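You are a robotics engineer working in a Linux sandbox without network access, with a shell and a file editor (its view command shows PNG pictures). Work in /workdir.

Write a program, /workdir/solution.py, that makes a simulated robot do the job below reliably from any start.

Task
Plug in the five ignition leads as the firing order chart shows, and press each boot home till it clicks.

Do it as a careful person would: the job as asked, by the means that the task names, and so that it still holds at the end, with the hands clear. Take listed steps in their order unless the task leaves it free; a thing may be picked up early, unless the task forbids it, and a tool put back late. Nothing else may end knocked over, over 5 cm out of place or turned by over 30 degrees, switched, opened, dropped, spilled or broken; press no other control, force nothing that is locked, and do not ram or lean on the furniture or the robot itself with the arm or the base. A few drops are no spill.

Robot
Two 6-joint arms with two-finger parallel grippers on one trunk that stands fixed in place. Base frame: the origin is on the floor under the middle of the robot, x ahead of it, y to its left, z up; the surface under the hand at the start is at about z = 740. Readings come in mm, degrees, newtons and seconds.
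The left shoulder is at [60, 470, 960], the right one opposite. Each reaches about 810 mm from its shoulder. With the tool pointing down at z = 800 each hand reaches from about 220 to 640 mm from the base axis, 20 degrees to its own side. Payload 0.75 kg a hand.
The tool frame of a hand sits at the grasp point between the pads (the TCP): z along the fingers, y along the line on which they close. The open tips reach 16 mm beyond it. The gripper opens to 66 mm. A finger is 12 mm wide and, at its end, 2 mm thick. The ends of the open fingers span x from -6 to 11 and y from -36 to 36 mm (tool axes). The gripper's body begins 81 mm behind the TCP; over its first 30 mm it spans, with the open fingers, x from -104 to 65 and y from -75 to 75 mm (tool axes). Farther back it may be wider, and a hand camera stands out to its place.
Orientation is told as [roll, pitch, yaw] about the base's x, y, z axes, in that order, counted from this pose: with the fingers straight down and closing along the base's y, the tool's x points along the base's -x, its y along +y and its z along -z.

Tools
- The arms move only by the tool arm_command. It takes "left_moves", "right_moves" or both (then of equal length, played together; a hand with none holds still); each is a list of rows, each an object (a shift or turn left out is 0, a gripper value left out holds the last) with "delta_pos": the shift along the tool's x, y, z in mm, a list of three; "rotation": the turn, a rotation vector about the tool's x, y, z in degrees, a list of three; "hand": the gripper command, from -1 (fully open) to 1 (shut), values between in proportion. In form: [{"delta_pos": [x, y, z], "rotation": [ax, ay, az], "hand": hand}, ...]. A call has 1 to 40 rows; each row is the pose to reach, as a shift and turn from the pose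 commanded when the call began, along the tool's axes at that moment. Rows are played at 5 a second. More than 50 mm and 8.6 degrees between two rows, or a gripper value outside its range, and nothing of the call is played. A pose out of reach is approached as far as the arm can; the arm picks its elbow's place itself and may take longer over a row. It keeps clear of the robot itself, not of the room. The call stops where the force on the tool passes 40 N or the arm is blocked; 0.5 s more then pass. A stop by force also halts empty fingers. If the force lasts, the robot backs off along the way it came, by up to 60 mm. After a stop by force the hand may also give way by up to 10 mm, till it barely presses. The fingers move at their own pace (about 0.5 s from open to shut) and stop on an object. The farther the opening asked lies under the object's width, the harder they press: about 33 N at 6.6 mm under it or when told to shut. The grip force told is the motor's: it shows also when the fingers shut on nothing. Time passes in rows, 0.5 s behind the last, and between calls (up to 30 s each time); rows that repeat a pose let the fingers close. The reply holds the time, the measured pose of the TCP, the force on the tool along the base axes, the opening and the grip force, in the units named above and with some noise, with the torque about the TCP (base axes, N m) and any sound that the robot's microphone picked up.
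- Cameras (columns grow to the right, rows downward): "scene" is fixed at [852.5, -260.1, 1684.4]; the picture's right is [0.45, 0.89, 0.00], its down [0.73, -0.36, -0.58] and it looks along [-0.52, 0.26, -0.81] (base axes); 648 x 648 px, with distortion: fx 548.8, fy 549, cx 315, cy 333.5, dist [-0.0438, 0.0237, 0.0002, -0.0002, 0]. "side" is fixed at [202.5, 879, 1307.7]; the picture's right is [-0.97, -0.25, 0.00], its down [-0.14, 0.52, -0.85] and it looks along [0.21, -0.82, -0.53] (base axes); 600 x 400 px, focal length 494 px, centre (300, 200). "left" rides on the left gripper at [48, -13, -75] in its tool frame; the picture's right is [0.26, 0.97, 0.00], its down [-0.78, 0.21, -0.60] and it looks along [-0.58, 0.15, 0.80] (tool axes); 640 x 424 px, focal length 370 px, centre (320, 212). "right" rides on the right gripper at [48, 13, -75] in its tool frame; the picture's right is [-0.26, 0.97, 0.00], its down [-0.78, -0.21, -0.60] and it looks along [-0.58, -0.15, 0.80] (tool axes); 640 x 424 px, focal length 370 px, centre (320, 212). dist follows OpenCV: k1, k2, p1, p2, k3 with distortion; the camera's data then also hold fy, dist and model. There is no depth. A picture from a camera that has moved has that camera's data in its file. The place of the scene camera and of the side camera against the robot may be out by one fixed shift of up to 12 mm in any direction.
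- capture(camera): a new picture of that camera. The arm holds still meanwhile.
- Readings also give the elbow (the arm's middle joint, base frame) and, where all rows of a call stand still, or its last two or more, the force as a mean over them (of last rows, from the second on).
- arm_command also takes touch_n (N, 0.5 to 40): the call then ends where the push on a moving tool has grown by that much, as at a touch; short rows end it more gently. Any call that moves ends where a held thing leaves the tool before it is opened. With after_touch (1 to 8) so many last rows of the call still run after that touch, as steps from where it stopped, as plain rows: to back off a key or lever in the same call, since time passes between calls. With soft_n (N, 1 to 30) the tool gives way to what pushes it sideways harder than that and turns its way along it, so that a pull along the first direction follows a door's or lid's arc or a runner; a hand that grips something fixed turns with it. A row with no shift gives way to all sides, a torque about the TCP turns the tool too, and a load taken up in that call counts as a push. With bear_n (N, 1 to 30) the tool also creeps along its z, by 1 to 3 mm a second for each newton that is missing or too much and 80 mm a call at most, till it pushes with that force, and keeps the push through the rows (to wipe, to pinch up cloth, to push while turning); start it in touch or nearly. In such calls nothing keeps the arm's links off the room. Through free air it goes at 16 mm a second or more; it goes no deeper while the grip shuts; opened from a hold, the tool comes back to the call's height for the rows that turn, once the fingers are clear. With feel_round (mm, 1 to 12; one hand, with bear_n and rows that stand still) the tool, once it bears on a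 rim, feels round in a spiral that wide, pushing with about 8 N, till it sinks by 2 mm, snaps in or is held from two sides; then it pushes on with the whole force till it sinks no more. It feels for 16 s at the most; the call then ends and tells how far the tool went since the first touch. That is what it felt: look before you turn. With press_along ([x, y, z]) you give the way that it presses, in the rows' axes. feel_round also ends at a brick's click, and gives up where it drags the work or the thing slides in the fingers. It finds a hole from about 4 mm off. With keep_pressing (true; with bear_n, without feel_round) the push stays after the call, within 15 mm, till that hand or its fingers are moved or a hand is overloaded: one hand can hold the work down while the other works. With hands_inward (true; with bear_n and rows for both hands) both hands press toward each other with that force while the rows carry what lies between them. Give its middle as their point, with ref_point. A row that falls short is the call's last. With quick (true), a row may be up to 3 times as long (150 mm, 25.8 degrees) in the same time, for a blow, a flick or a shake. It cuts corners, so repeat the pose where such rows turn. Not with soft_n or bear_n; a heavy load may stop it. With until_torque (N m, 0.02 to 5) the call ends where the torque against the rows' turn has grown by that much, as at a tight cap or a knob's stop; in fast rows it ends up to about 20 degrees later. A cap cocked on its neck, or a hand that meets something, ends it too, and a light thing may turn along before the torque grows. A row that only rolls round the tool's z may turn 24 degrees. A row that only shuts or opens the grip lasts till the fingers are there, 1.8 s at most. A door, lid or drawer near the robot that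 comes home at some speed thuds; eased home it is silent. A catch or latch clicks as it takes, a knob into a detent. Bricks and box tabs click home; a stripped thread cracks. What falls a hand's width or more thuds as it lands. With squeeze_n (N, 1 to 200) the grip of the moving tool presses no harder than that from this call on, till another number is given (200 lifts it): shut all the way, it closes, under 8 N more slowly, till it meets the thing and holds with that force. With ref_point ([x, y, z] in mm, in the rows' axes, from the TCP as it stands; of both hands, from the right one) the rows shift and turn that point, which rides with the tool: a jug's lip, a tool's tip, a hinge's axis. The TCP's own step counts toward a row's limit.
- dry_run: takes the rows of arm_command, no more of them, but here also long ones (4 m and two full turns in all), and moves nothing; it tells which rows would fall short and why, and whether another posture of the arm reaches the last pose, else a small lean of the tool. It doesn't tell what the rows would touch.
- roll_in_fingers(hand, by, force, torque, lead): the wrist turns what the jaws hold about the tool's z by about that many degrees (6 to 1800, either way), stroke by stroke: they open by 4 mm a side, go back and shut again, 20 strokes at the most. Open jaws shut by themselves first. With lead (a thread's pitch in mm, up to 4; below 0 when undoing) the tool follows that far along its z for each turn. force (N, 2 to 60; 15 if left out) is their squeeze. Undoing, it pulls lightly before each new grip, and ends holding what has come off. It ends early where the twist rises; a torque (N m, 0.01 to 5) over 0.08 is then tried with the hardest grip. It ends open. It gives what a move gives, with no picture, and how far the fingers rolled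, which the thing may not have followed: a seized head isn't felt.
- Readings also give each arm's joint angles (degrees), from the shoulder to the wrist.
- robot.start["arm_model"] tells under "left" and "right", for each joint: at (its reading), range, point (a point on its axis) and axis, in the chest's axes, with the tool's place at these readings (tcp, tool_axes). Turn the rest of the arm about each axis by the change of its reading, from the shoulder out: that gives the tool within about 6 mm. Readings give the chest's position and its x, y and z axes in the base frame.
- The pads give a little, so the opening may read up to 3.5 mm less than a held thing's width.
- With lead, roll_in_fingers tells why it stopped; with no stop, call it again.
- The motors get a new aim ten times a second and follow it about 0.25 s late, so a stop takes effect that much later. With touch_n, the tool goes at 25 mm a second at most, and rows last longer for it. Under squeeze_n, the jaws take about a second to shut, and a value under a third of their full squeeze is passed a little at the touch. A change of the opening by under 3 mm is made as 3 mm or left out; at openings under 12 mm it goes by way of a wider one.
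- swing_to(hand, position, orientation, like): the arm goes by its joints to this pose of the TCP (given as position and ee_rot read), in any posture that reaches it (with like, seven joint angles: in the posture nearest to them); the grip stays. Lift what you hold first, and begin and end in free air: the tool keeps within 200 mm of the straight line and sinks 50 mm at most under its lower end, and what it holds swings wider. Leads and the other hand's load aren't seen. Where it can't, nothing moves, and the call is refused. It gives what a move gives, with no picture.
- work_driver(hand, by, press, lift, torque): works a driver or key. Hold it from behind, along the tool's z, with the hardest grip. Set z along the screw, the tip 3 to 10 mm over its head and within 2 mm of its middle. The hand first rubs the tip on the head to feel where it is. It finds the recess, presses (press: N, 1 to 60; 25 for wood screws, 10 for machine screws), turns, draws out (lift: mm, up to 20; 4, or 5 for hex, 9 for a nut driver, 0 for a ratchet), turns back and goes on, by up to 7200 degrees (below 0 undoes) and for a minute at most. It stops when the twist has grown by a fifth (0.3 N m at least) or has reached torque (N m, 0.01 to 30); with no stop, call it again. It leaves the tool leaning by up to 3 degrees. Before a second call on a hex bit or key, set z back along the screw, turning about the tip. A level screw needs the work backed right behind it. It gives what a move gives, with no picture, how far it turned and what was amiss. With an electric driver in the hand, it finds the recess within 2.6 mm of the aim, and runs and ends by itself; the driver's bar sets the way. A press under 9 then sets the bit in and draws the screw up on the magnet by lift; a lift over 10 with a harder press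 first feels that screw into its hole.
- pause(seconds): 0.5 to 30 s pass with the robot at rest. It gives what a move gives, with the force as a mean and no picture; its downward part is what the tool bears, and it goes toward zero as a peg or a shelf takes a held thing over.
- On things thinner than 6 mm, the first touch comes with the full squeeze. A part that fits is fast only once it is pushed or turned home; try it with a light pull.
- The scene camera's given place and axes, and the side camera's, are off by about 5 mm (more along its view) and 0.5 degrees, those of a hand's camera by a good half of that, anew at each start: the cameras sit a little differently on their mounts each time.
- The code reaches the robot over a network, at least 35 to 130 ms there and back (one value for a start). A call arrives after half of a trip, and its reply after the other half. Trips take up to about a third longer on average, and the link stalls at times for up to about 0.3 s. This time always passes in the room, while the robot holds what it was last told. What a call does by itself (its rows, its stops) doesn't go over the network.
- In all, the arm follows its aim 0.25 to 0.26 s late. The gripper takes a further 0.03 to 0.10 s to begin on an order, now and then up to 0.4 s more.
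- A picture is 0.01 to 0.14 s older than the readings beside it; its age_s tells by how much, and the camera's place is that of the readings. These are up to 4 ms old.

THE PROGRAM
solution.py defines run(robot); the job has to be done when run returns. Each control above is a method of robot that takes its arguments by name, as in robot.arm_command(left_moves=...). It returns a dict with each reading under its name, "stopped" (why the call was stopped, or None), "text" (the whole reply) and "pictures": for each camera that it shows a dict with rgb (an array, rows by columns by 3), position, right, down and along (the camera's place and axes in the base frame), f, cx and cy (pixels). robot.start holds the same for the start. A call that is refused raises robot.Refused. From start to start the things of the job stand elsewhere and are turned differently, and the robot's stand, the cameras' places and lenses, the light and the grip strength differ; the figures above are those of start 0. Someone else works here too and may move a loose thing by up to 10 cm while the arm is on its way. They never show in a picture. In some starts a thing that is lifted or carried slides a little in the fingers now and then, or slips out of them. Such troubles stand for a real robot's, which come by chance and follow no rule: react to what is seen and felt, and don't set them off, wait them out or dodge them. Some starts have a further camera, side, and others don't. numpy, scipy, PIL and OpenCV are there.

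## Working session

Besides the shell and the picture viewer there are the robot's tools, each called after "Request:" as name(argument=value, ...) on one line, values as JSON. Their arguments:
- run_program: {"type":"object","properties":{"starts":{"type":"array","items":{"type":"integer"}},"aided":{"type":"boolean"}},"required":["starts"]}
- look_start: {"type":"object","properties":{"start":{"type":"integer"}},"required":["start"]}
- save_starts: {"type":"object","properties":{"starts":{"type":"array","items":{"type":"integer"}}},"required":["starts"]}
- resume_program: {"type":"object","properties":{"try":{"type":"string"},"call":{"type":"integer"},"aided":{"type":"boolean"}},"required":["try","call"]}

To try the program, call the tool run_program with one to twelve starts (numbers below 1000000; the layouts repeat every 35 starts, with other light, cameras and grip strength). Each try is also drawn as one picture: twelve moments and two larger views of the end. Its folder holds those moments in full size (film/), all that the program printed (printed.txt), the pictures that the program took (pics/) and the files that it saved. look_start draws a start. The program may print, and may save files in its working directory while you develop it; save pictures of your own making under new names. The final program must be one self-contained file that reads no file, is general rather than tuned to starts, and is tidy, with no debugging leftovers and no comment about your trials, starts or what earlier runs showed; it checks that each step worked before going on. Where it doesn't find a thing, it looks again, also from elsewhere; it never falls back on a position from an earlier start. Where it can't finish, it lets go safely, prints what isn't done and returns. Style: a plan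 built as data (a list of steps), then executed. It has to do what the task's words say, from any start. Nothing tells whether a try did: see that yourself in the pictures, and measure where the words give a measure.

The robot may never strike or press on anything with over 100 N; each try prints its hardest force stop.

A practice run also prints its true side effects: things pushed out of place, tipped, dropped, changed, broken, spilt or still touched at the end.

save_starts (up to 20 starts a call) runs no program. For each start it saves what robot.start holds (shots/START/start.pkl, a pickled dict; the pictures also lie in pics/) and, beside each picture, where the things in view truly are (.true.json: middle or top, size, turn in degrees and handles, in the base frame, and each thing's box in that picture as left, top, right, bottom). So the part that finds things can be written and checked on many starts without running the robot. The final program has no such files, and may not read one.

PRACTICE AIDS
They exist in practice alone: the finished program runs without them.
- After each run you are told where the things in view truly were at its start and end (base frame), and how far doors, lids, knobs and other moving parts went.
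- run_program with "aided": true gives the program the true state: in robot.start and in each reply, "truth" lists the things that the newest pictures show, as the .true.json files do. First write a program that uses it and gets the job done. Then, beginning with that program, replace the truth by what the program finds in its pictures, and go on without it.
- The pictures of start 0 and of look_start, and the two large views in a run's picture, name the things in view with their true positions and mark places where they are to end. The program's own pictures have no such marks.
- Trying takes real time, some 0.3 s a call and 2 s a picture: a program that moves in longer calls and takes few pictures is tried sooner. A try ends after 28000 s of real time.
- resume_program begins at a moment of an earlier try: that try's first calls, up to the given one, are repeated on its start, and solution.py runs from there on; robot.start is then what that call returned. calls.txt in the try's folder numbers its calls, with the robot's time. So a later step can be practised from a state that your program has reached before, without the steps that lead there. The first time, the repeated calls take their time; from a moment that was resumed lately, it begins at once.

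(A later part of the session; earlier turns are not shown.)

```bash
cd /workdir; cat src/f_job.py
```

```text
# -------------------------------------------------------------------- the job

# heading (toward the arm's own side), lean, camera distance
BEARING_VIEWS = ((-45, 5, 290), (-100, 5, 250), (-90, 40, 260), (-45, 30, 215), (5, 45, 235), (25, 5, 230),
                 (-30, -25, 220))
# Where the cameras look for loose boots: beside the engine, in front of it and farther out.
BESIDE = {"left": [(-50, 210), (-50, 340), (-50, 460)], "right": [(-50, -330), (-50, -460), (-50, -580)]}
IN_FRONT = {"left": [(-130, 100), (-140, 270), (-130, -30)], "right": [(-130, -200), (-140, -390), (-130, -70)]}
FARTHER = {"left": [(110, 280), (110, 420), (20, 30)], "right": [(110, -400), (110, -540), (20, -130)]}
SEARCH = {colour: {name: first[name] + second[name] + FARTHER[name] for name in FARTHER}
          for colour, first, second in (("red", BESIDE, IN_FRONT), ("black", IN_FRONT, BESIDE))}
# About where the other boot hangs when this one is held: ahead of, left of and above the hand.
HANG = {LONG: (90, 0, -215), SHORT: (105, 0, -305), BLACK: (180, 0, -175)}
# Views of a hanging boot: heading (toward the other hand), lean, distance, how far off the boot may be.
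WIDE_VIEWS = ((80, 40, 320, 150), (105, 40, 320, 150), (55, 40, 320, 150), (80, 25, 420, 200))
NEAR_VIEWS = ((60, 42, 220, 60), (105, 42, 220, 60), (82, 58, 220, 60), (125, 35, 220, 60), (40, 35, 220, 60))


def find_engine(pictures):
    """The base frame's pose in the engine's frame, from the fixed cameras."""
    found = [seek_engine_on_table(pictures[name]) for name in ("scene", "side") if name in pictures]
    found = sorted((pair for pair in found if pair[1].share > 0.3 and pair[1].count > 150), key=lambda pair: -pair[1].count)
    if not found:
        return None
    place = np.mean([T for T, _ in found if norm(T[:2, 3] - found[0][0][:2, 3]) < 50], axis=0)
    return inverse(pose(turn(Z * heading_of(place[:3, 0])), [*place[:2, 3], TABLE_Z]))


def free_flanks(view, boot, frame):
    """How far from a lying boot's axis there is nothing but table, on its narrower side."""
    offsets = np.arange(boot.radius + 2, 25)
    points = np.array([[[side * u, 0, h] for side in (1, -1) for h in range(-22, 0, 3)] for u in offsets])
    pixels = view.project(apply(frame, points))
    taken = (view.sample(pixels, view.colours["red"]) > 0.5) & view.shows(pixels)
    return offsets[np.argmax(np.r_[taken.sum(1)[:-1] > 1, True])]


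class Grasp(namedtuple("Grasp", "angle roll bite opening")):
    """A way to take a boot: its angle to the fingers, the hand's roll about it, its depth in the jaws, their opening."""

    @property
    def hold(self):
        return hold_for(self.angle, self.bite)

    def tool(self, frame, back=0):
        """The tool's pose at a boot with this frame, or this far short of it."""
        return frame @ nudge([0, 0, self.roll, 0, 0, 0]) @ shifted(inverse(self.hold), back * Y)

    def unlike(self, other):
        return np.abs(np.subtract(self, other)) @ [1, 0.5, 4, 0.3]


Side = namedtuple("Side", "rating frame grasp")


class Job:
    def __init__(self, robot):
        self.robot, self.random = robot, np.random.default_rng(0)
        self.arms, self.order, self.lead, self.seated, self.ends = [], [], None, {}, {}
        self.empty, self.failed, self.joins = Counter(), [], 0
        self.views, self.chart = [], None

    @property
    def done(self):
        return [lead for lead in LEADS if all(socket in self.seated for socket in lead.sockets)]

    def clicked(self, socket):
        return socket in self.seated and not self.seated[socket].stop_short

    # Getting about

    @property
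    def solids(self):
        return [solid for socket, end in self.seated.items() for solid in seated_solids(end.boot, socket)]

    @property
    def anchor(self):
        """Where a lead that is plugged in at one end is fast."""
        sockets = self.lead.sockets if self.lead else ()
        return next((SOCKETS[socket] + 60 * Z for socket in sockets if socket in self.seated), None)

    def room(self, arms, cables=()):
        return Room(arms, self.solids, [*map(arch_of, self.done), *cables], self.anchor, self.lead and self.lead.length)

    def travel(self, arms, choices, cables=(), tries=120):
        """Go through free air to the first choice (a goal for each arm) that can be reached; gives it, or None."""
        room = self.room(arms, cables)
        for goals in choices:
            route = room.route(goals, self.random, tries)
            if route:
                for arm in arms:
                    arm.way_out = None
                move(arms, route)
                for arm in arms:
                    if not arm.in_step:
                        arm.swing(arm.aim)
                return goals
        return None

    def try_to_go(self, arm, goals, cables=(), tries=120):
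        reached = self.travel([arm], ([goal] for goal in goals), cables, tries)
        return reached and reached[0]

    def go(self, arm, goals, cables=()):
        goal = self.try_to_go(arm, goals, cables)
        if goal is None:
            raise Trouble(f"the {arm.name} arm finds no free way")
        return goal

    @staticmethod
    def parking(arm):
        return pose(DOWN, apply(arm.base, arm.links.points[1]) + [270, -40 * arm.side, 70])

    def park(self, arm):
        if norm(arm.tool[:3, 3] - self.parking(arm)[:3, 3]) > 80:
            self.go(arm, [shifted(self.parking(arm), Z * up) for up in (0, 50)])

    def clear_hands(self):
        """Open each hand that holds no boot, draw it back the way it came and park it."""
        for arm in self.arms:
            if not arm.boot:
                if not arm.opening:
                    arm.grip(RELEASE)
                if arm.way_out is not None:
                    way_out, arm.way_out = arm.way_out, None
                    arm.move(way_out)
                self.park(arm)

    # Getting ready

    def find_bearings(self):
        pictures = self.robot.start["pictures"]
        base = find_engine(pictures)
        if base is None:
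            base = find_engine(self.robot.capture(camera="scene")["pictures"])
        if base is None:
            raise Trouble("the engine is not to be seen")
        self.arms = [Arm(self.robot, name, base) for name in ("left", "right")]
        self.arms[0].other, self.arms[1].other = self.arms[::-1]
        for arm in self.arms:
            arm.swing(arm.posture(self.parking(arm)))

    def calibrate(self, side):
        """Look at the engine from several sides to learn an arm's errors."""
        arm, target, hues = self.arms[side], np.array([30, (10, -95)[side], 65]), []
        for heading, lean, distance in BEARING_VIEWS:
            goals = (arm.aimed(leaning(arm.side * heading, lean + more), target, distance) for more in range(0, 45, 5))
            if self.try_to_go(arm, (goal for goal in goals if goal[2, 3] > 150), tries=12) is not None:
                arm.rest()
                if not arm.sightings:
                    arm.measure_mount()
                view = arm.look()
                fit = fit_engine(view, view.pose, (6, 4, 3, 2)) if len(arm.sightings) > 3 else seek_engine_from_hand(view)
                note("cal", arm.name, heading, lean, gap(view.pose, fit.pose), round(fit.count), round(fit.share, 2))
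                if fit.share > 0.33 and fit.count > 70:
                    arm.learn(fit)
                    view.pose = fit.pose
                    hues.append(view.table_hues())
                    self.views.append(view)
        self.park(arm)
        if len(arm.sightings) < 4:
            raise Trouble(f"the {arm.name} hand's camera does not find the engine")
        arm.tan = np.median(np.concatenate(hues), axis=0)

    def find_chart(self):
        """Find the chart in the views of the engine; failing that, look for it from above."""
        for view in self.views:
            view.cover(block(*HEAD, 400))
        self.chart, share = seek_chart(self.views)
        note("chart", self.chart[:3, 3], heading_of(self.chart[:3, 0]), share)
        if share < 0.25:
            self.views = [view for view in (self.survey(arm, (170, 160 * arm.side - 60)) for arm in self.arms) if view]
            raise Trouble("the chart is not to be seen")
        self.views = []

    def choose_order(self):
        self.order = [(lead, ends) for lead, ends in arrange(self.arms, LEADS, []) if ends]
        note("order", [[(e.arm.name, e.socket, e.heading, e.angle) for e in ends] for _, ends in self.order])

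    # Picking a lead up

    def spot(self, view, boot, ways, near=None, within=np.inf):
        """Loose boots in a picture."""
        def allowed(points):
            close = norm(points - near) < within if near is not None else True
            return close & (points[:, 2] > -15) & ~hidden(points + 2 * Z, view.eye, ENGINE.solids + self.solids)

        return [sighting for sighting in spot_boots(view, boot, ways, allowed)
                if least_distance(ENGINE.solids + self.solids, sighting.middle[None]) > 0]

    def spot_again(self, view, boot, frame, within):
        """The best sighting of a boot that was seen about here before."""
        place, found = apply(frame, -10 * Z), [sight_boot(view, boot, frame, [6, 10, 1, 8, 8, 8], 5)]
        if found[0].score < 0.7:
            found += self.spot(view, boot, ANY_WAY, place, within)
        best = max(found, key=lambda s: s.score - norm(s.middle - place) / within / 3)
        note("refind", gap(frame, best.pose), [round(float(s.score), 2) for s in found])
        return best

    def survey(self, arm, target):
        """Look down on a part of the table; gives None if the arm cannot."""
        out = heading_of(np.subtract(target, apply(arm.base, arm.links.points[1])[:2]))
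        goals = (arm.aimed(leaning(out * share, lean), [*target, 5], distance, 10)
                 for distance in (380, 450) for lean in (-22, -10, 0, 10, 25) for share in (0.3, 1))
        self.park(arm.other)
        arm.opening = OPEN
        return None if self.try_to_go(arm, goals, tries=30) is None else arm.look()

    def grasps(self, end, frame, liked):
        """The ways to take a boot that lies on something, those most like the given one first."""
        arm, middle = end.arm, apply(frame, -10 * Z)
        room, solids, floor = self.room([arm]), self.solids + [arm.slab], min(0, middle[2] - end.boot.radius)
        choices = product({*(end.angle + np.array([0, 3, 7, 12, 20])), 80, 90},
                          {side * roll for side in (1, -1) for roll in (0, 8, 12, 16, 20, 25, 30, 40, 50, 75)},
                          (BITE, 6.5, 5, 3.8, 2.8), {liked.opening, 2 * end.boot.radius + 5.5})
        tried, cramped = set(), []
        for grasp in sorted((Grasp(*choice) for choice in choices), key=liked.unlike):
            key = grasp._replace(bite=0)
            if key in tried:
                continue
            tool, above = grasp.tool(frame), grasp.tool(frame, 75)
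            hand = apply(tool, hand_points(2 * round(grasp.opening / 2), arm.side))
            if furniture_distance(hand, floor) > 0.4:
                tried.add(key)
                if min(furniture_distance(hand[norm(hand - tool[:3, 3]) > 45], floor), least_distance(solids, hand)) > 6:
                    ease, path = arm.follow([above, tool], arm.posture(above))
                    if ease > 0 and room.margins(path[:1]).min() > -15:
                        resting, moving = (arm.slab_gap(arm.command_for(path[-1], way), grasp.opening)
                                           for way in (0, np.sign(path[-1] - path[-2])))
                        if min(resting, moving) > 2:
                            yield grasp
                        elif resting > 0:
                            cramped.append((-min(resting, moving), grasp))
        yield from (grasp for _, grasp in sorted(cramped))

    def failures_at(self, place):
        return sum(norm(place - other) < 20 for other in self.failed)

    def merit(self, end, view, sighting):
        """How good a boot is to pick up (0 to 1)."""
        best = Grasp(end.angle, 0, BITE, 28)
        grasp = next(self.grasps(end, sighting.pose, best), None)
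        if grasp is None:
            return 0
        return (ramp(sighting.score, 0, 0.55) * (0.3 + 0.7 * ramp(free_flanks(view, end.boot, sighting.pose), 11, 18))
                * (1 - 0.6 * ramp(best.unlike(grasp), 0, 45)) * 0.4 ** self.failures_at(sighting.middle))

    def choose_boot(self, ends):
        """Look over the table for a handy boot; failing one, for any of this kind of lead that a hand can take."""
        colour, rated, views = ends[0].boot.colour, [(0, None, None)], []

        def rate(end, view, ways, worth):
            found = [(worth * self.merit(end, view, sighting), end, sighting) for sighting in self.spot(view, end.boot, ways)]
            note("survey", end.arm.name, end.boot.pin, [(round(m, 2), round(s.score, 2), s.middle) for m, _, s in found])
            rated.extend(found)
            rated.sort(key=lambda choice: -choice[0])
            return bool(found)

        places = [(end, place) for places in zip(*(SEARCH[colour][end.arm.name] for end in ends[::-1]))
                  for end, place in zip(ends[::-1], places)]
        for k, (end, place) in enumerate(sorted(places, key=lambda choice: self.empty[colour, choice[1]])):
            view = self.survey(end.arm, place)
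            self.empty[colour, place] += view is None or not rate(end, view, LYING, 1)
            views += [(end.arm, view)] if view else []
            if rated[0][0] > max(0.9 - 0.12 * k, 0.15):
                return rated[0][1:]
        for (arm, view), end in product(views, ends):
            rate(end._replace(arm=arm), view, ANY_WAY, 0.8 if end.arm is arm else 0.4)
        if rated[0][1] is None:
            raise Trouble(f"no {colour} boot lies within reach")
        return rated[0][1:]

    def fetch(self, lead, ends):
        """Pick up a lead of this kind; one that only the wrong hand can take is laid down elsewhere first."""
        self.lead = lead
        for _ in range(3):
            end, sighting = self.choose_boot(ends)
            try:
                self.pick(end, sighting.pose)
            except Trouble:
                self.failed.append(sighting.middle)
                raise
            if any(end.arm is right.arm and end.boot is right.boot for right in ends):
                self.ends[end.arm] = next(right for right in ends if right.arm is end.arm)
                return
            self.let_go(end.arm)
        raise Trouble("the lead does not come to lie handy")

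    def pick(self, end, frame):
        """Pick a lead up by this boot."""
        arm, boot, grasp = end.arm, end.boot, Grasp(end.angle, 0, BITE, 34)
        pinched = self.may_be_pinched(arm, frame)
        self.park(arm.other)
        for height, within in ((75, 60), (28, 20), (0, 0)):
            grasp = next(self.grasps(end, frame, grasp._replace(bite=BITE)), None)
            if grasp is None:
                raise Trouble("there is no room to take the boot")
< truncated lines 298-473 >
...:3, 3] @ turn(Z * facing(tool)) @ X  # how far the holder stands behind
                    spare = min(ease / 25, min(fixed, holder, apart) / 25 + 0.6, 1)
                    flaws = (0.13 * rubs + (angle - first) / (25 if end.boot is LONG else 60) + 0.5 * ramp(behind, 30, 130)
                             + 0.5 * ramp(-arches, 0, 35) + abs(facing(tool) + 75 * arm.side) / 400)
                    rated += [Side(spare - flaws, rolled, grasp)] * int(spare > 0)
                if not rubs:
                    break
        rated.sort(key=lambda side: -side.rating)
        note("sides", round(facing(held)), [(round(o[0], 2), round(heading_of(-o[1][:3, 1])), o[2].angle) for o in rated[:3]])
        return rated

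    def bring_round(self, end):
        """Have the other hand shift and turn the lead till its hanging boot is handy; gives sightings and sides."""
        arm, holder, meeting = end.arm, end.arm.other, self.meeting(end.arm.other)
        sightings = self.sight_hanging(arm, end.boot, meeting, WIDE_VIEWS, 0.45)
        for attempt in range(5):
            if not sightings:
                raise Trouble("the hanging boot is not to be seen")
            frame, cable, held = crossed(sightings), trace_cable(sightings), holder.tool
            sure, place, rated = attempt and len(sightings) == 2, apply(frame, -10 * Z), []
            sides = self.sides_to_take(end, frame, cable, held) if sure else []
            now = sides[0].rating if sides else -1
            note("hang offset", turn(-Z * facing(held)) @ (place - held[:3, 3]))
            for yaw in (0, 25, -25, 50, -50, 75, -75, 100, -100):
                if now > 0.7 or rated and rated[-1][0] > 0.8:
                    break
                motion = pose(turn(Z * yaw), meeting - turn(Z * yaw) @ place)
                rated += [(side.rating - abs(yaw) / 600, motion @ held)
                          for side in self.sides_to_take(end, motion @ frame, apply(motion, cable), motion @ held)[:1]]
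            best = max([now] + [rating for rating, _ in rated])
            if now > max(best - 0.1 * attempt, 0.1):
                return sightings, cable, sides[:6]
            if sure and best <= 0.1:
                break
            self.try_to_go(holder, [goal for _, goal in sorted(rated, key=lambda choice: -choice[0])], tries=30)
            holder.rest(1.5)
            sightings = self.sight_hanging(arm, end.boot, apply(holder.tool @ inverse(held), place), NEAR_VIEWS, np.inf)
        raise Trouble("the hanging boot does not come handy")

    def take(self, end):
        """Take the boot that hangs from the other hand."""
        arm, boot = end.arm, end.boot
        arm.opening = OPEN
        sightings, cable, sides = self.bring_round(end)
        goals, frame = [side.grasp.tool(side.frame, 70) for side in sides], sides[0].frame
        arm.opening = sides[0].grasp.opening
        arm.way_out = self.go(arm, goals, [cable, self.hanging_cable(arm.other, boot, frame), apply(frame, [boot.tip])])
        _, frame, grasp = next(side for side, goal in zip(sides, goals) if goal is arm.way_out)
        for back in (30, 0):
            near = self.spot_again(arm.look(), boot, frame, 25)
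            if near.score > 0.7 and norm(near.middle - apply(frame, -10 * Z)) > 4:
                sightings = [near]
            elif near.score > 0.4:
                sightings.append(near)
            seen = crossed(sightings)
            frame = boot_pose(seen[:3, 3], seen[:3, 2], frame[:3, 1])
            arm.settle(grasp.tool(frame, back), 1.5)
        for _ in range(2):
            near = self.spot_again(arm.look(), boot, frame, 25)
            if near.score < 0.4 or gap(frame, near.pose)[4] > -3.5:
                break
            # The gripper's motor has met the cable and pushes the boot away.
            grasp = grasp._replace(angle=grasp.angle + 4)
            arm.settle(grasp.tool(frame), 1.5)
        self.close(end, grasp.hold)
        arm.way_out = None

    def join(self, ends):
        """Get the lead's other end into the free hand."""
        held, free = sorted(ends, key=lambda end: not end.arm.boot)
        self.joins += 1
        if self.joins > 3:
            self.let_go(held.arm)
            raise Trouble("the lead has to be picked up anew")
        self.lift(held.arm)
        if self.joins > 1:
            self.shake(held.arm)
        self.present(held.arm, (15, -15, 35)[self.joins - 1])
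        self.take(free)

    # Plugging in

    def ways_in(self, end):
        """The best ways to plug in a boot as the hand now holds it; lets go if there is none."""
        arm, ways = end.arm, []
        steepest = 77 if arm.other.boot else 180  # a boot that the other hand can hold up again is not kept askew
        if self.measure_hold(arm) and bite_of(arm.hold) > 2.5 and angle_between(arm.hold[:3, 2], Z) < steepest:
            for stop_short in (0, 20) if end.boot is LONG else (0,):
                ways = ways or ranked((Way(end._replace(heading=end.heading + more, stop_short=stop_short), arm.hold)
                                       for more in (0, 4, -4, 8, -8, 16, -16, 30, -30)), self.done)
        note("ways", end.socket, [(w.end.heading, w.end.stop_short, round(w.rating(self.done), 2)) for w in ways[:3]],
             angle_between(arm.hold[:3, 2], Z), bite_of(arm.hold), inverse(arm.hold)[2, 3])
        if not ways:
            self.let_go(arm)
            raise Trouble(f"the boot sat badly in the {arm.name} hand")
        return sorted(ways, key=lambda way: abs(way.end.heading - end.heading) / 60 - way.rating(self.done))[:3]

    def approach(self, ends):
        """Bring the held boots near their sockets."""
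        ends = sorted(ends, key=lambda end: -end.arm.tool[2, 3])
        arms = [end.arm for end in ends]
        for ways in zip(*((ways * 3)[:3] for ways in map(self.ways_in, ends))):
            if self.travel(arms, [[socket_poses(way.end, way.end.arm.hold)[0] for way in ways]], tries=300):
                self.ends.update({way.end.arm: way.end for way in ways})
                return
        if len(arms) == 2:
            self.let_go(arms[0])
        raise Trouble("the boots cannot be brought to their sockets")

    def sight_socket(self, end):
        """From just over the socket, check the hold and see how far the socket is from where it should be."""
        arm, boot, before = end.arm, end.boot, end.arm.hold
        arm.settle(socket_poses(end, arm.hold)[1], 2)
        view = self.measure_hold(arm)
        if view is None or (np.abs(gap(before, arm.hold)) > [4, 4, 90, 4, 4, 4]).any():
            raise Trouble(f"the boot has slid in the {arm.name} hand")
        frame = arm.tool @ arm.hold
        view.cover(apply(frame, boot.outline(apply(inverse(frame), view.eye))[0]), 3)
        fit = fit_engine(view, view.pose, (8, 5, 3, 2, 2), 5)
        shift = apply(view.pose @ inverse(fit.pose), SOCKETS[end.socket]) - SOCKETS[end.socket]
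        note("engine", gap(view.pose, fit.pose), round(fit.count), round(fit.share, 2), shift)
        return shift if fit.share > 0.25 and fit.count > 25 and norm(shift) < 6 else np.zeros(3)

    def press(self, end, mouth):
        """Push the boot in at this place till it clicks or goes no deeper; gives where its tip has got to."""
        arm, boot, tip = end.arm, end.boot, apply(end.arm.hold, end.boot.tip)
        over = standing(mouth + Z * boot.pin, end.heading) @ inverse(arm.hold)
        if apply(arm.tool, tip)[2] > mouth[2]:
            arm.settle(shifted(over, 4 * Z), 0.7, tip)
        force, depth = 1, (mouth - apply(arm.tool, tip))[2]
        while "snap" not in arm.heard:
            if force > 38 or force > 9 and depth < 0.6 or force > 17 and depth < 2.5:
                break
            if end.stop_short and depth > boot.pin - end.stop_short - 3:
                break
            arm.push(shifted(over, -Z * min(depth + 4, boot.pin + 1)), tip, -force * Z)
            before, depth = depth, (mouth - apply(arm.tool, tip))[2]
            note(f"   push {force}", apply(arm.tool, tip) - mouth, arm.force)
            force += 4 * (depth < before + 1.5)
        return apply(arm.tool, tip)

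    def plug(self, arm):
        """Plug in the boot that this hand holds; after a miss, try the likeliest place that is left."""
        end, misses = self.ends[arm], []
        ahead, socket = turn(Z * end.heading), SOCKETS[end.socket]
        offsets = np.mgrid[-6:6.1:0.5, -4:4.1:0.5, 0:1].reshape(3, -1).T
        offsets = offsets[np.argsort(norm(offsets * [1, 1.4, 0]))] @ ahead.T
        arm.heard = ""
        try:
            for _ in range(8):
                mouth = socket + self.sight_socket(end) - 1.0 * ahead[:, 0]
                if end.boot is LONG and Way(end, arm.hold).rating(self.done) < 0.05:
                    end = end._replace(stop_short=20)
                offset = next((c for c in offsets if all(norm((c - miss)[:2]) > 2.2 for miss in misses)), offsets[0])
                stop = self.press(end, mouth + offset) - mouth
                note("pressed", end.socket, offset, stop, ahead.T @ stop, arm.heard)
                if "snap" in arm.heard or stop[2] < -FIRM:
                    return
                arm.move(shifted(arm.tool, Z * (8 - stop[2])))
                misses.append(stop)
            raise Trouble(f"the boot does not find {end.socket}")
        finally:
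            self.withdraw(end)

    def withdraw(self, end):
        """Leave a boot that stands in its socket, and note how far it is short of home; lift any other."""
        arm, clicked = end.arm, "snap" in end.arm.heard
        depth = SOCKETS[end.socket][2] - apply(arm.tool @ arm.hold, end.boot.tip)[2]
        if clicked or depth > FIRM:
            self.seated[end.socket] = end._replace(stop_short=0 if clicked else max(end.boot.pin - depth, 1))
            arm.boot, arm.way_out = None, shifted(arm.tool, 45 * turn(Z * end.heading) @ -X + 25 * Z)
            arm.play([arm.command_for(arm.q)] * 2)
            self.clear_hands()
        else:
            self.seated.pop(end.socket, None)
            arm.move(shifted(arm.tool, Z * max(0, 25 + depth)))

    def take_standing(self, end):
        """Close the hand round a boot that stands in its socket."""
        arm, hold, up = end.arm, hold_for(end.angle, BITE), self.seated[end.socket].stop_short
        arm.opening, arm.heard = RELEASE, ""
        arm.way_out = self.go(arm, [socket_poses(end._replace(stop_short=up), hold)[3]])
        view, frames = arm.look(), [standing(SOCKETS[end.socket] + Z * (up + more), end.heading) for more in (0, -4, 4, 8)]
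        fit = max((fit_boot(view, end.boot, frame, [1, 1, 1, 1.5, 1.5, 3]) for frame in frames), key=lambda f: f.count)
        seen = fit.share > 0.25
        note("standing", up, gap(frames[0], fit.pose), round(fit.count), round(fit.share, 2))
        arm.settle((standing(fit.pose[:3, 3], end.heading) if seen else frames[0]) @ inverse(hold), 1)
        try:
            self.close(end, hold)
        except Trouble:
            if not seen:
                del self.seated[end.socket]
            raise

    def press_home(self, end):
        """If a boot has not clicked yet, take it anew and press it on."""
        if self.clicked(end.socket):
            return
        self.take_standing(end)
        try:
            self.press(end, np.r_[apply(end.arm.tool @ end.arm.hold, end.boot.tip)[:2], SOCKETS[end.socket][2]])
        finally:
            self.withdraw(end)
        if not self.clicked(end.socket):
            raise Trouble(f"the boot does not click in {end.socket}")

    def unplug(self, end):
        """Draw a boot out again, so that its lead can be held up anew."""
        self.take_standing(end)
        arm, start = end.arm, end.arm.tool
        try:
            for force in range(4, 38, 3):
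                arm.push(shifted(start, 2 * Z), apply(arm.hold, end.boot.tip), force * Z)
                if "pop" in arm.heard or arm.tool[2, 3] > start[2, 3] + 10:
                    break
        finally:
            if "pop" in arm.heard:
                del self.seated[end.socket]
            else:
                arm.boot = None
        if not arm.boot:
            raise Trouble(f"the boot does not come out of {end.socket}")
        arm.move(shifted(start, Z * (end.boot.pin + 45)))
        self.try_to_go(arm, (shifted(start, Z * up) for up in (460, 390, 320)))

    # The plan

    def steps_for(self, lead, ends):
        """The steps that are left for one lead, as things stand."""
        loose = [end for end in ends if end.socket not in self.seated]
        held = [end for end in loose if end.arm.boot and lead is self.lead]
        steps = [(self.press_home, end) for end in ends if end not in loose]
        if len(loose) == 1 and not held:
            steps.append((self.unplug, next(end for end in ends if end not in loose)))
            loose = ends
        elif loose and not held:
            steps.append((self.fetch, lead, ends))
        if len(held) < len(loose):
            steps.append((self.join, ends))
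        if loose:
            steps.append((self.approach, loose))
        for end in loose:
            steps += [(self.plug, end.arm), (self.press_home, end)]
        return [Step(lead.name, step[0], step[1:]) for step in steps]

    def plan(self, given_up):
        """All the steps that are left."""
        steps = [Step("the hands", self.clear_hands, ())]
        steps += [Step("the hands", self.let_go, (arm,)) for arm in self.arms if arm.boot and self.lead.name in given_up]
        for lead, ends in self.order:
            if lead.name not in given_up:
                steps += self.steps_for(lead, ends)
        return steps


Step = namedtuple("Step", "topic action arguments")
PATIENCE = 12  # how often one topic may go wrong


def execute(steps):
    """Run steps in turn; gives the topic of one that went wrong, or None."""
    for step in steps:
        note("==", step.topic, step.action.__name__)
        try:
            step.action(*step.arguments)
        except Trouble as trouble:
            print(f"{step.topic}: {trouble}")
            return step.topic
    return None


def run(robot):
    job = Job(robot)
    preparation = [Step("the engine", job.find_bearings, ()), Step("the left arm", job.calibrate, (0,)),
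                   Step("the right arm", job.calibrate, (1,)), Step("the chart", job.find_chart, ()),
                   Step("the order", job.choose_order, ())]
    if all(any(execute([step]) is None for _ in range(3)) for step in preparation):
        setbacks = Counter()
        while setbacks["the hands"] < PATIENCE:
            topic = execute(job.plan([topic for topic in setbacks if setbacks[topic] >= PATIENCE]))
            if topic is None:
                break
            setbacks[topic] += 1
    missing = [socket for socket in SOCKETS if not job.clicked(socket)]
    print("Not plugged in: " + ", ".join(missing) if missing else "All five leads are plugged in.")
```

```bash
cd /workdir; sed -n 290,480p src/f_job.py
```

```text
        """Pick a lead up by this boot."""
        arm, boot, grasp = end.arm, end.boot, Grasp(end.angle, 0, BITE, 34)
        pinched = self.may_be_pinched(arm, frame)
        self.park(arm.other)
        for height, within in ((75, 60), (28, 20), (0, 0)):
            grasp = next(self.grasps(end, frame, grasp._replace(bite=BITE)), None)
            if grasp is None:
                raise Trouble("there is no room to take the boot")
            arm.opening = 34 if height == 75 else grasp.opening
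            if height == 75 or norm(gap(arm.tool, grasp.tool(frame))[:3]) > 20:
                self.go(arm, [grasp.tool(frame, 75)])
            arm.way_out = grasp.tool(frame, 75)
            if height < 75:
                arm.settle(grasp.tool(frame, height), 1.5 if height or grasp.bite > 5 else 0.7)
            if height:
                view = arm.look()
                seen = self.spot_again(view, boot, frame, within)
                if seen.score < 0.3:
                    raise Trouble("the boot is no longer where it was")
                frame = boot_pose(seen.pose[:3, 3], seen.pose[:3, 2])
            if height == 75:
                grasp = Grasp(end.angle, 0, BITE, np.clip(2 * free_flanks(view, boot, frame) - 7, 2 * boot.radius + 5.5, 34))
        note("grasp", grasp)
        self.close(end, grasp.hold)
        arm.move(arm.way_out)
        if pinched:
            self.draw_out(arm)

    def chart_corner(self, arm):
        return apply(self.chart, CHART_HALF * arm.side * Y)

    def may_be_pinched(self, arm, frame):
        """Whether a cable near this boot runs in under the chart's board, where it would carry the chart along."""
        corner = self.chart_corner(arm)
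        view = self.survey(arm, corner[:2] - [30, 0]) if norm(corner - frame[:3, 3]) < 330 else None
        if view is None:
            return False
        points = np.array([apply(self.chart, (CHART_HALF - inward) * arm.side * Y) - ahead * X
                           for inward in range(0, 110, 2) for ahead in (2, 5, 8)])
        pixels = view.project(points[~hidden(points, view.eye, ENGINE.solids + self.solids)])
        note("pinch", view.shows(pixels).sum(), (view.sample(pixels, view.colours["red"]) * view.shows(pixels)).sum())
        return (view.sample(pixels, view.colours["red"]) * view.shows(pixels)).sum() > 2

    def hold_chart(self, arm):
        """Press on the chart's top edge with the side of the fingers, as far in from its end as the arm reaches."""
        shoulder, point, arm.opening = apply(arm.base, arm.links.points[1]), np.array([12, 0, 2]), 6
        for inward, lean in product((100, 70, 45, 25, 12), (75, 82, 90)):
            place = apply(self.chart, [1.5, arm.side * (CHART_HALF - inward), CHART_HEIGHT])
            axes = leaning(heading_of(place - shoulder), lean)
            tool = pose(axes, place - axes @ point)
            starts = [shifted(tool, [-back, 0, 50]) for back in (60, 100, 140)]
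            if arm.posture(tool) is not None and self.try_to_go(arm, starts) is not None:
                break
        else:
            raise Trouble(f"the {arm.name} hand cannot reach the chart to hold it")
        arm.way_out = arm.tool
        move([arm], [[shifted(tool, Z * up)] for up in (25, 4)])
        for force in (2, 8, 14, 20):
            arm.push(tool, point, -force * Z)
        note("chart held", inward, lean, arm.tool[:3, 3] - tool[:3, 3], arm.force)
        if norm(arm.tool[:3, 3] - tool[:3, 3]) > 12:
            raise Trouble(f"the {arm.name} hand has missed the chart's edge")

    def draw_out(self, arm):
        """Draw the held lead out sideways from under the chart's board, while the other hand holds the chart."""
        corner, arm.way_out = self.chart_corner(arm), None
        try:
            self.hold_chart(arm.other)
            ways = ([pose(leaning(-arm.side * heading, lean), corner + [-0.2 * out, arm.side * out, 55])
                     for out in (170, 340)] for lean in (-25, -10, 5) for heading in (70, 40))
            way = next((way for way in ways if arm.follow([arm.tool, *way], arm.q)[0] > 3), None)
            if way is None:
                raise Trouble("there is no room to draw the lead from under the chart")
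            move([arm], [[T] for T in way])
            note("drawn", arm.tool[:3, 3], arm.force, arm.other.force)
            self.lift(arm)
        except Trouble:
            arm.boot = None
            raise
        self.clear_hands()

    def close(self, end, hold):
        arm, opening = end.arm, end.arm.opening
        arm.grip(0)
        note("width", arm.width)
        if not 2 * end.boot.radius - 4.5 < arm.width < 2 * end.boot.radius + 1.5:
            arm.grip(opening)
            raise Trouble(f"the {arm.name} hand did not close on the boot alone")
        arm.boot, arm.hold, self.ends[arm], self.joins = end.boot, hold, end, 0

    def measure_hold(self, arm):
        """See how the boot sits in the fingers; gives the picture, or None if the boot is not made out."""
        view, boot, frame = arm.look(), arm.boot, arm.tool @ arm.hold
        guesses = np.array([frame @ nudge([pivot, 0, 0, 0, bite, slide]) for pivot in range(-40, 41, 8)
                            for bite in range(-9, 10, 3) for slide in range(-18, 19, 3)])
        scores = likeness(view, boot, guesses[:, :3, 3], guesses[:, :3, 2])
        fits = [fit_boot(view, boot, guess, [5, 2, 1, 1, 2.5, 4]) for guess in [frame, *guesses[np.argsort(-scores)[:5]]]]
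        best = fit_boot(view, boot, max(fits, key=lambda fit: fit.count).pose, [5, 2, 1, 1, 2.5, 4], 1)
        note("hold", arm.name, gap(frame, best.pose), round(best.share, 2), [round(f.count) for f in fits], arm.width)
        if best.share < 0.33 or arm.width < 2 * boot.radius - 5.5:
            return None
        arm.hold = squared_hold(inverse(arm.tool) @ best.pose)
        return view

    def let_go(self, arm):
        """Lay the held boot down, beside the engine or as near the table as its cable allows, and open the hand."""
        anchor = arm.other.tool[:3, 3] if arm.other.boot else self.anchor
        if anchor is None:
            self.lift(arm)
            self.empty.clear()
            lean, heading = min(angle_between(arm.hold[:3, 2], Z) - 90, 0), 10 * arm.side
            over = self.try_to_go(arm, (pose(leaning(heading, 15), [x, 335 * arm.side - 65, 380]) for x in (-50, -10)))
            goals = [] if over is None else [pose(leaning(heading, lean * share), [*over[:2, 3], 28]) for share in (0.7, 0)]
        else:
            goals = [pose(leaning(-arm.side * heading, 15), [self.meeting(arm)[0], anchor[1] + arm.side * out, up])
                     for up in (45, 90, 140, 190) for out in (170, 120, 220) for heading in (30, 60)]
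        self.try_to_go(arm, goals, tries=20)
        note("let go", arm.tool[:3, 3])
        arm.grip(OPEN - 16)
        arm.way_out = arm.tool @ nudge([0, 0, 0, 0, 0, -50])
        self.clear_hands()

    # Taking the other end

    @staticmethod
    def meeting(holder):
        """Where the second hand takes a boot that hangs from this one."""
        return np.array([-120, holder.base[1, 3] + 20 * holder.side, 135])

    def lift(self, arm):
        """Raise the held lead till it hangs free."""
        if arm.tool[2, 3] < 300:
            self.try_to_go(arm, (shifted(arm.tool, Z * up) for up in (290, 220, 150)), tries=1)
            self.try_to_go(arm, (pose(leaning(facing(arm.tool), lean), [*arm.tool[:2, 3], 380]) for lean in (15, 30, 45)))

    def shake(self, arm):
        """Tip the hand every way, so that a boot that is caught on it drops free."""
        start = shifted(arm.tool, 50 * Z)
        for tip in (-50 * Y, 65 * X, -65 * X, 50 * Y):
            self.try_to_go(arm, (pose(start[:3, :3] @ turn(share * tip), start[:3, 3]) for share in (1, 0.7, 0.4)), tries=1)

    def present(self, arm, lean):
        """Hold the lead up so that its other boot hangs about at the meeting place."""
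        lean += max(angle_between(arm.hold[:3, 2], Z) - 60, 0)
        self.go(arm, (pose(leaning(heading, lean + more), self.meeting(arm) - turn(Z * heading) @ HANG[arm.boot])
                      for more in (0, 10, 20) for heading in -arm.side * np.array([55, 70, 85])))
        arm.rest(1)

    def hanging_cable(self, holder, boot, frame):
        return cable_between((holder.boot, holder.tool @ holder.hold), (boot, frame), self.lead.length)

    def sight_hanging(self, arm, boot, place, views, enough):
        """Look at a hanging boot from side after side, till two sightings agree or one scores enough."""
        cable, seen = self.hanging_cable(arm.other, boot, standing(place)), []
        for heading, lean, distance, within in views:
            goals = [arm.aimed(leaning(-arm.side * heading, lean + more), place, distance, 10) for more in (0, 10, -10)]
            goals = [T for T in goals if cKDTree(cable).query(apply(T, hand_points(66, arm.side)))[0].min() > 45]
            if self.try_to_go(arm, goals, [cable], tries=40) is not None:
                found = [s for s in self.spot(arm.look(), boot, HANGING, place, within) if s.middle[2] > 35]
                note("hang", [(round(f.score, 2), f.middle, f.pose[:3, 2]) for f in found])
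                pairs = [pair for pair in product(seen, found) if agree(*pair)]
                if pairs:
                    return list(max(pairs, key=lambda pair: pair[0].score + pair[1].score))
                seen = sorted(seen + found, key=lambda sighting: -sighting.score)
                if seen and seen[0].score > enough:
                    break
        return seen[:1]

    def sides_to_take(self, end, frame, cable, held):
        """Rate the ways to take a boot that hangs by this cable from a hand with the pose held; the best come first."""
        arm, first = end.arm, max(end.angle, 53)
        room, holding, rated = self.room([arm, arm.other]), arm.other.posture(held), []
        for roll in range(0, 360, 10) if holding is not None else ():
            rolled = frame @ nudge([0, 0, roll, 0, 0, 0])
            for angle in range(first, 62 if end.boot is LONG else 72, 7):
                grasp = Grasp(angle, 0, BITE + 1.5, 50)
                # The gripper's body would push a cable aside that bows toward it.
                rubs = sum(least_distance([MOTOR, RAIL], apply(inverse(grasp.tool(rolled, back)), cable)) < 5
                           for back in range(-10, 71, 5))
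                before, tool = grasp.tool(rolled, 70), grasp.tool(rolled)
                ease, path = arm.follow([before, tool], arm.posture(before)) if rubs < 6 else (-1, [])
                if ease > 0:
                    fixed, arches, holder, _, apart, _ = np.min([room.margins([path[k], holding]) for k in (0, -1)], 0)
                    behind = (tool - held)[:3, 3] @ turn(Z * facing(tool)) @ X  # how far the holder stands behind
                    spare = min(ease / 25, min(fixed, holder, apart) / 25 + 0.6, 1)
                    flaws = (0.13 * rubs + (angle - first) / (25 if end.boot is LONG else 60) + 0.5 * ramp(behind, 30, 130)
                             + 0.5 * ramp(-arches, 0, 35) + abs(facing(tool) + 75 * arm.side) / 400)
                    rated += [Side(spare - flaws, rolled, grasp)] * int(spare > 0)
                if not rubs:
                    break
        rated.sort(key=lambda side: -side.rating)
```

```bash
cd /workdir; cat src/a_geom.py src/b_shapes.py
```

```text
"""Plug in five ignition leads as the firing order chart shows.

All places are in the engine's frame (mm, degrees): the origin is on the table
under the distributor's centre tower, the axes are those of the robot's base.
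"""
from collections import Counter, namedtuple
from functools import cached_property, lru_cache
from itertools import permutations, product

import cv2
import numpy as np
from scipy import ndimage
from scipy.spatial import cKDTree
from scipy.spatial.transform import Rotation

# ------------------------------------------------------------------ geometry

X, Y, Z = np.eye(3)
DOWN = np.diag([-1.0, 1.0, -1.0])
TABLE_Z = 740.0


class Trouble(Exception):
    """A step did not work."""


def norm(v):
    return np.linalg.norm(v, axis=-1)


def unit(v):
    v = np.asarray(v, float)
    return v / np.maximum(norm(v), 1e-9)[..., None]


def ramp(x, low, high):
    return np.clip((x - low) / (high - low), 0, 1)


def turn(vector):
    return Rotation.from_rotvec(vector, degrees=True).as_matrix()


def turn_of(matrix):
    return Rotation.from_matrix(matrix).as_rotvec(degrees=True)


def pose(axes, place):
    result = np.eye(4)
    result[:3, :3], result[:3, 3] = axes, place
    return result


def inverse(T):
    return pose(T[:3, :3].T, -T[:3, :3].T @ T[:3, 3])


def apply(T, points):
    return np.asarray(points, float) @ T[:3, :3].T + T[:3, 3]


def shifted(T, shift):
    return pose(T[:3, :3], T[:3, 3] + shift)


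def nudge(x):
    """The pose given by a rotation vector and a shift."""
    return pose(turn(x[:3]), x[3:])


def gap(A, B):
    """The rotation vector and shift that lead from pose A to B, in A's axes."""
    step = inverse(A) @ B
    return np.r_[turn_of(step[:3, :3]), step[:3, 3]]


def squared_up(axes):
    u, _, v = np.linalg.svd(axes)
    return u @ v


def leaning(heading, lean):
    """Tool axes with the fingers leaning from straight down toward a heading."""
    return turn(Z * heading) @ turn(-Y * lean) @ DOWN


def heading_of(v):
    return np.degrees(np.arctan2(v[1], v[0]))


def facing(tool):
    """The heading of a hand."""
    return heading_of(np.cross(tool[:3, 1], Z))


def wrapped(angles):
    return (angles + 180) % 360 - 180


def angle_between(a, b):
    return np.degrees(np.arccos(np.clip(unit(a) @ unit(b), -1, 1)))


def blend(A, B, share):
    """The pose this share of the straight way from A to B."""
    return A @ nudge(share * gap(A, B))


def sweep(stations, step, angle):
    """The steps along straight ways from station to station; each of them holds one pose for every arm."""
    for starts, goals in zip(stations, stations[1:]):
        gaps = np.array([gap(A, B) for A, B in zip(starts, goals)])
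        count = int(np.ceil(max(norm(gaps[:, :3]).max() / angle, norm(gaps[:, 3:]).max() / step, 1)))
        for k in range(1, count + 1):
            yield [A @ nudge(x * k / count) for A, x in zip(starts, gaps)]


def slopes(function, x, step=0.01):
    """A function's value and Jacobian."""
    value = function(x)
    return value, np.array([(function(x + step * e) - value) / step for e in np.eye(len(x))]).T


# -------------------------------------------------------------------- shapes

def circle(centre, axis, radius, spacing=2.5):
    """Points and tangents of a circle."""
    u = unit(np.cross(axis, [0.3, 0.5, 0.8]))
    v = np.cross(axis, u)
    t = np.linspace(0, 2 * np.pi, int(np.clip(6.3 * radius / spacing, 12, 60)), endpoint=False)[:, None]
    return centre + radius * (np.cos(t) * u + np.sin(t) * v), np.cos(t) * v - np.sin(t) * u


def segment(a, b, count):
    t = (np.arange(count)[:, None] + 0.5) / count
    return a + t * (b - a), np.tile(unit(b - a), (count, 1))


def joined(parts):
    return tuple(np.concatenate(column) for column in zip(*parts))


def rectangle(centre, u, v, count):
    corners = np.array(centre) + [u + v, v - u, -u - v, u - v]
    return joined(segment(corners[k - 1], corners[k], count) for k in range(4))


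class Cone(namedtuple("Cone", "origin axis r0 h0 r1 h1")):
    """A cut cone or cylinder, with radius r0 at height h0 along its axis and r1 at h1."""

    def flanks(self, eye, count):
        """Points and tangents of the two outline edges that are seen from eye."""
        height = (eye - self.origin) @ self.axis
        out = eye - self.origin - height * self.axis
        u = unit(out)
        v = np.cross(self.axis, u)
        cos = np.clip((self.r0 + self.taper * (height - self.h0)) / max(norm(out), 1e-6), -1, 1)
        ends = [[self.origin + h * self.axis + r * (cos * u + side * np.sqrt(1 - cos ** 2) * v)
                 for r, h in ((self.r0, self.h0), (self.r1, self.h1))] for side in (1, -1)]
        return joined([segment(*ends[0], count), segment(*ends[1][::-1], count)])

    @property
    def taper(self):
        return (self.r1 - self.r0) / (self.h1 - self.h0)

    def hides(self, points, ways):
        """Which of the rays that start at points run through this cone."""
        p = points - self.origin
        h, dh = p @ self.axis, ways @ self.axis
        dh = np.where(np.abs(dh) < 1e-6, 1e-6, dh)
        ta, tb = (self.h0 + 0.1 - h) / dh, (self.h1 - 0.1 - h) / dh
        first, last = np.maximum(np.minimum(ta, tb), 0.5), np.maximum(ta, tb)
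        r, dr = self.r0 - 0.25 + self.taper * (h - self.h0), self.taper * dh
        a = 1 - dh ** 2 - dr ** 2
        b = (p * ways).sum(1) - h * dh - r * dr
        c = (p * p).sum(1) - h ** 2 - r ** 2
        nearest = np.clip(-b / np.where(np.abs(a) < 1e-9, 1e-9, a), first, last)
        return (first < last) & (np.min([(a * t + 2 * b) * t + c for t in (first, last, nearest)], axis=0) < 0)

    def distance(self, points):
        p = points - self.origin
        h = p @ self.axis
        inside = np.clip(h, self.h0, self.h1)
        out = norm(p - h[:, None] * self.axis) - self.r0 - self.taper * (inside - self.h0)
        return np.hypot(np.maximum(out, 0), h - inside)


class Box(namedtuple("Box", "low high")):
    def hides(self, points, ways):
        ways = np.where(np.abs(ways) < 1e-6, 1e-6, ways)
        ta, tb = (np.add(self.low, 0.2) - points) / ways, (np.subtract(self.high, 0.2) - points) / ways
        return np.maximum(np.minimum(ta, tb).max(1), 0.5) < np.maximum(ta, tb).min(1)

    def distance(self, points):
        return norm(points - np.clip(points, self.low, self.high))


def turned(origin, axis, *profile):
    """The cones of a turned part, from its (radius, height) pairs."""
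    return [Cone(np.array(origin, float), axis, *a, *b) for a, b in zip(profile, profile[1:]) if b[1] > a[1]]


def hidden(points, eye, solids):
    ways = unit(eye - points)
    return np.any([solid.hides(points, ways) for solid in solids], axis=0)


# ---------------------------------------------------------------- the engine

WELLS = {n: np.array([109.6, 67.4 - 85 * (n - 1), 75]) for n in (1, 2, 3, 4)}
FIRING_ORDER = (1, 3, 4, 2)
# As on the chart, the towers follow the firing order clockwise from the yellow one.
TOWERS = {n: turn(-90 * k * Z) @ [-26.15, 26.15, 95.2] for k, n in enumerate(FIRING_ORDER)}
SOCKETS = {**{f"well {n}": place for n, place in WELLS.items()},
           **{f"tower {n}": place for n, place in TOWERS.items()},
           "centre tower": np.array([0, 0, 95.2]), "coil": np.array([0, -150.1, 115.2])}
PLATE, HEAD = Box((-63.9, -255.6, -5), (164.9, 134.4, 7.3)), Box((67.5, -235, 0), (151.5, 115, 75))


class Engine:
    """The engine's solids and the edges that show in pictures."""

    def __init__(self):
        coil = SOCKETS["coil"] * [1, 1, 0]
        self.outlined = (turned((0, 0, 0), Z, (49.9, 34.2), (49.9, 48.3), (51.9, 48.3), (49.2, 75))
                         + turned(coil, Z, (26.9, 7), (26.9, 84.1), (10.4, 96.4))
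                         + turned((-0.6, 0, 32.9), Y, (18.5, 69.6), (18.5, 82.5))
                         + turned((139.1, 0, 62.4), Y, (12.6, -222), (12.6, 102))
                         + turned((0, 102.3, 62.4), X, (12.6, 80), (12.6, 139))
                         + turned((0, -222.3, 62.4), X, (12.6, 80), (12.6, 139)))
        self.solids = (turned((0, 0, 0), Z, (25, 7), (25, 34.2))
                       + turned((79.9, 0, 62.4), Y, (12.6, -222), (12.6, 102))
                       + [Box((80, -222, 0), (139, 102, 75)), Box((67.5, -231, 0), (151.5, 111, 63)), PLATE])
        edges = [circle(Z * h, Z, r) for r, h in ((49.2, 75), (51.9, 48.3), (49.9, 34.2))]
        edges += [circle(coil + Z * h, Z, 26.9, 5) for h in (28.3, 48.2, 84.1)]
        edges += [circle(np.array([-0.6, y, 32.9]), Y, 18.5, 6) for y in (69.6, 82.5)]
        edges.append(rectangle((50.5, -60.6, 7.3), 114.4 * X, 195 * Y, 30))
        mouths = []
        for name, top in SOCKETS.items():
            if name.startswith("well"):
                mouths.append(circle(top, Z, 6.4))
                edges += [circle(top, Z, 16.3, 5), rectangle(top + [-11.8, -31, 0], 12.3 * X, 10.2 * Y, 4),
                          rectangle((67.3, top[1], 47.8), 11.1 * Z, 11.2 * Y, 4)]
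            else:
                r, foot = 10 if name == "tower 1" else 9.5, top[2] - (18.8 if name == "coil" else 20.2)
                mouths.append(circle(top, Z, 3.7))
                edges += [circle(top * [1, 1, 0] + Z * h, Z, r, 4) for h in (foot, top[2] - 2.3)]
                side, chamfer = turned(top * [1, 1, 0], Z, (r, foot), (r, top[2] - 2.3), (r - 2.3, top[2]))
                self.outlined.append(side)
                self.solids.append(chamfer)
        self.solids += self.outlined
        self.mouths, self.edges = joined(mouths), joined(edges)

    def outline(self, eye):
        """Points and tangents of the edges seen from eye, and which of them are dark inside."""
        flanks = [cone.flanks(eye, int(np.clip((cone.h1 - cone.h0) / 4.5, 3, 24))) for cone in self.outlined]
        points, tangents = joined([self.mouths, self.edges] + flanks)
        seen = ~hidden(points, eye, self.solids)
        return points[seen], tangents[seen], (np.arange(len(points)) < len(self.mouths[0]))[seen]

    @cached_property
    def distances(self):
        grid = np.moveaxis(np.mgrid[-120:220:4, -320:200:4, 0:184:4], 0, -1)
        return np.min([solid.distance(grid.reshape(-1, 3).astype(np.float32)) for solid in self.solids + [HEAD]],
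                      axis=0).reshape(grid.shape[:3])

    def distance(self, points):
        return ndimage.map_coordinates(self.distances, (points - [-120, -320, 0]).T / 4, order=1, mode="nearest")


ENGINE = Engine()

# The chart's frame sits in the middle of its board's lower edge, with z up the board and x into it.
CHART_HALF, CHART_HEIGHT = 210, 300
CHART_EDGES = joined([rectangle(CHART_HEIGHT / 2 * Z, CHART_HALF * Y, CHART_HEIGHT / 2 * Z, 16),
                      circle(np.array([0, 112, 96]), X, 52, 12), circle(np.array([0, -3, 96]), X, 21.5, 9)])


def chart_pose(x, y, yaw):
    return pose(turn(Z * yaw) @ turn(30 * Y), [x, y, 6.3])


# ----------------------------------------------------------------- the boots

class Boot(namedtuple("Boot", "radius body pin_radius pin colour pin_colour")):
    """A kind of boot. Its frame sits where the body meets the pin, with z toward the tip."""

    TAPER, NECK, CABLE = 10, 4.25, 3.1

    @property
    def tip(self):
        return Z * self.pin

    @property
    def tail(self):
        return -Z * (self.body + self.TAPER)

    @property
    def cones(self):
        chamfer = self.pin_radius / 3
        return turned((0, 0, 0), Z, (self.NECK, self.tail[2]), (self.radius, -self.body), (self.radius, 0),
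                      (self.pin_radius, 0), (self.pin_radius, self.pin - chamfer), (self.pin_radius - chamfer, self.pin))

    def outline(self, eye):
        """Points and tangents of the edges seen from eye, all in the boot's frame."""
        cones = self.cones
        rims = []
        for r, h in ((self.NECK, self.tail[2]), (self.radius, 0), (cones[-1].r0, cones[-1].h0), (cones[-1].r1, self.pin)):
            points, tangents = circle(Z * h, Z, r, 1.2)
            near, slant = (points - Z * h) @ eye > 0, unit(eye - Z * h)[2]
            # A rim seen edge-on counts once, and the chamfer shows only against the background.
            keep = near == (eye[2] < self.pin) if h == cones[-1].h0 else near | (abs(slant) > 0.2)
            rims.append((points[keep], tangents[keep]))
        points, tangents = joined([cone.flanks(eye, int(cone.h1 - cone.h0)) for cone in cones] + rims)
        cable = Cone(self.tail, Z, self.CABLE, -20, self.CABLE, 0)
        seen = ~hidden(points, eye, cones + [cable])
        return points[seen], tangents[seen]


LONG = Boot(9.25, 22, 6.75, 40, "red", "black")
SHORT = Boot(8.25, 20, 3.6, 14, "red", "brass")
BLACK = Boot(8.25, 20, 3.6, 14, "black", "brass")


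def boot_pose(place, way, up=Z):
    """The frame of a boot that points this way, with its y upward."""
    across = unit(np.cross(up, way) + 1e-6 * unit(np.cross(X + 0.1 * Y, way)))
    return pose(np.c_[across, np.cross(unit(way), across), unit(way)], place)


def standing(place, heading=0):
    """The frame of a boot that points down, as taken by a hand with this heading."""
    return pose(turn(Z * heading) @ np.c_[-Y, -X, -Z], place)


def seated_solids(boot, socket):
    """A plugged boot and the stiff start of its cable."""
    return turned(SOCKETS[socket], Z, (boot.radius, 0), (boot.radius, boot.body), (boot.NECK, boot.body + boot.TAPER),
                  (2, boot.body + 25))


def cable_between(a, b, length):
    """Points along a stiff cable that leaves two boots, each given by its kind and its frame."""
    tails = np.array([apply(frame, boot.tail) for boot, frame in (a, b)])
    t = np.linspace(0, 1, 30)[:, None]
    curves = [(1 - t) ** 2 * ((1 + 2 * t) * tails[0] - 3 * t * reach * a[1][:3, 2])
              + t ** 2 * ((3 - 2 * t) * tails[1] - 3 * (1 - t) * reach * b[1][:3, 2]) for reach in range(20, 300, 20)]
    return min(curves, key=lambda curve: abs(norm(np.diff(curve, axis=0)).sum() - length))
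```

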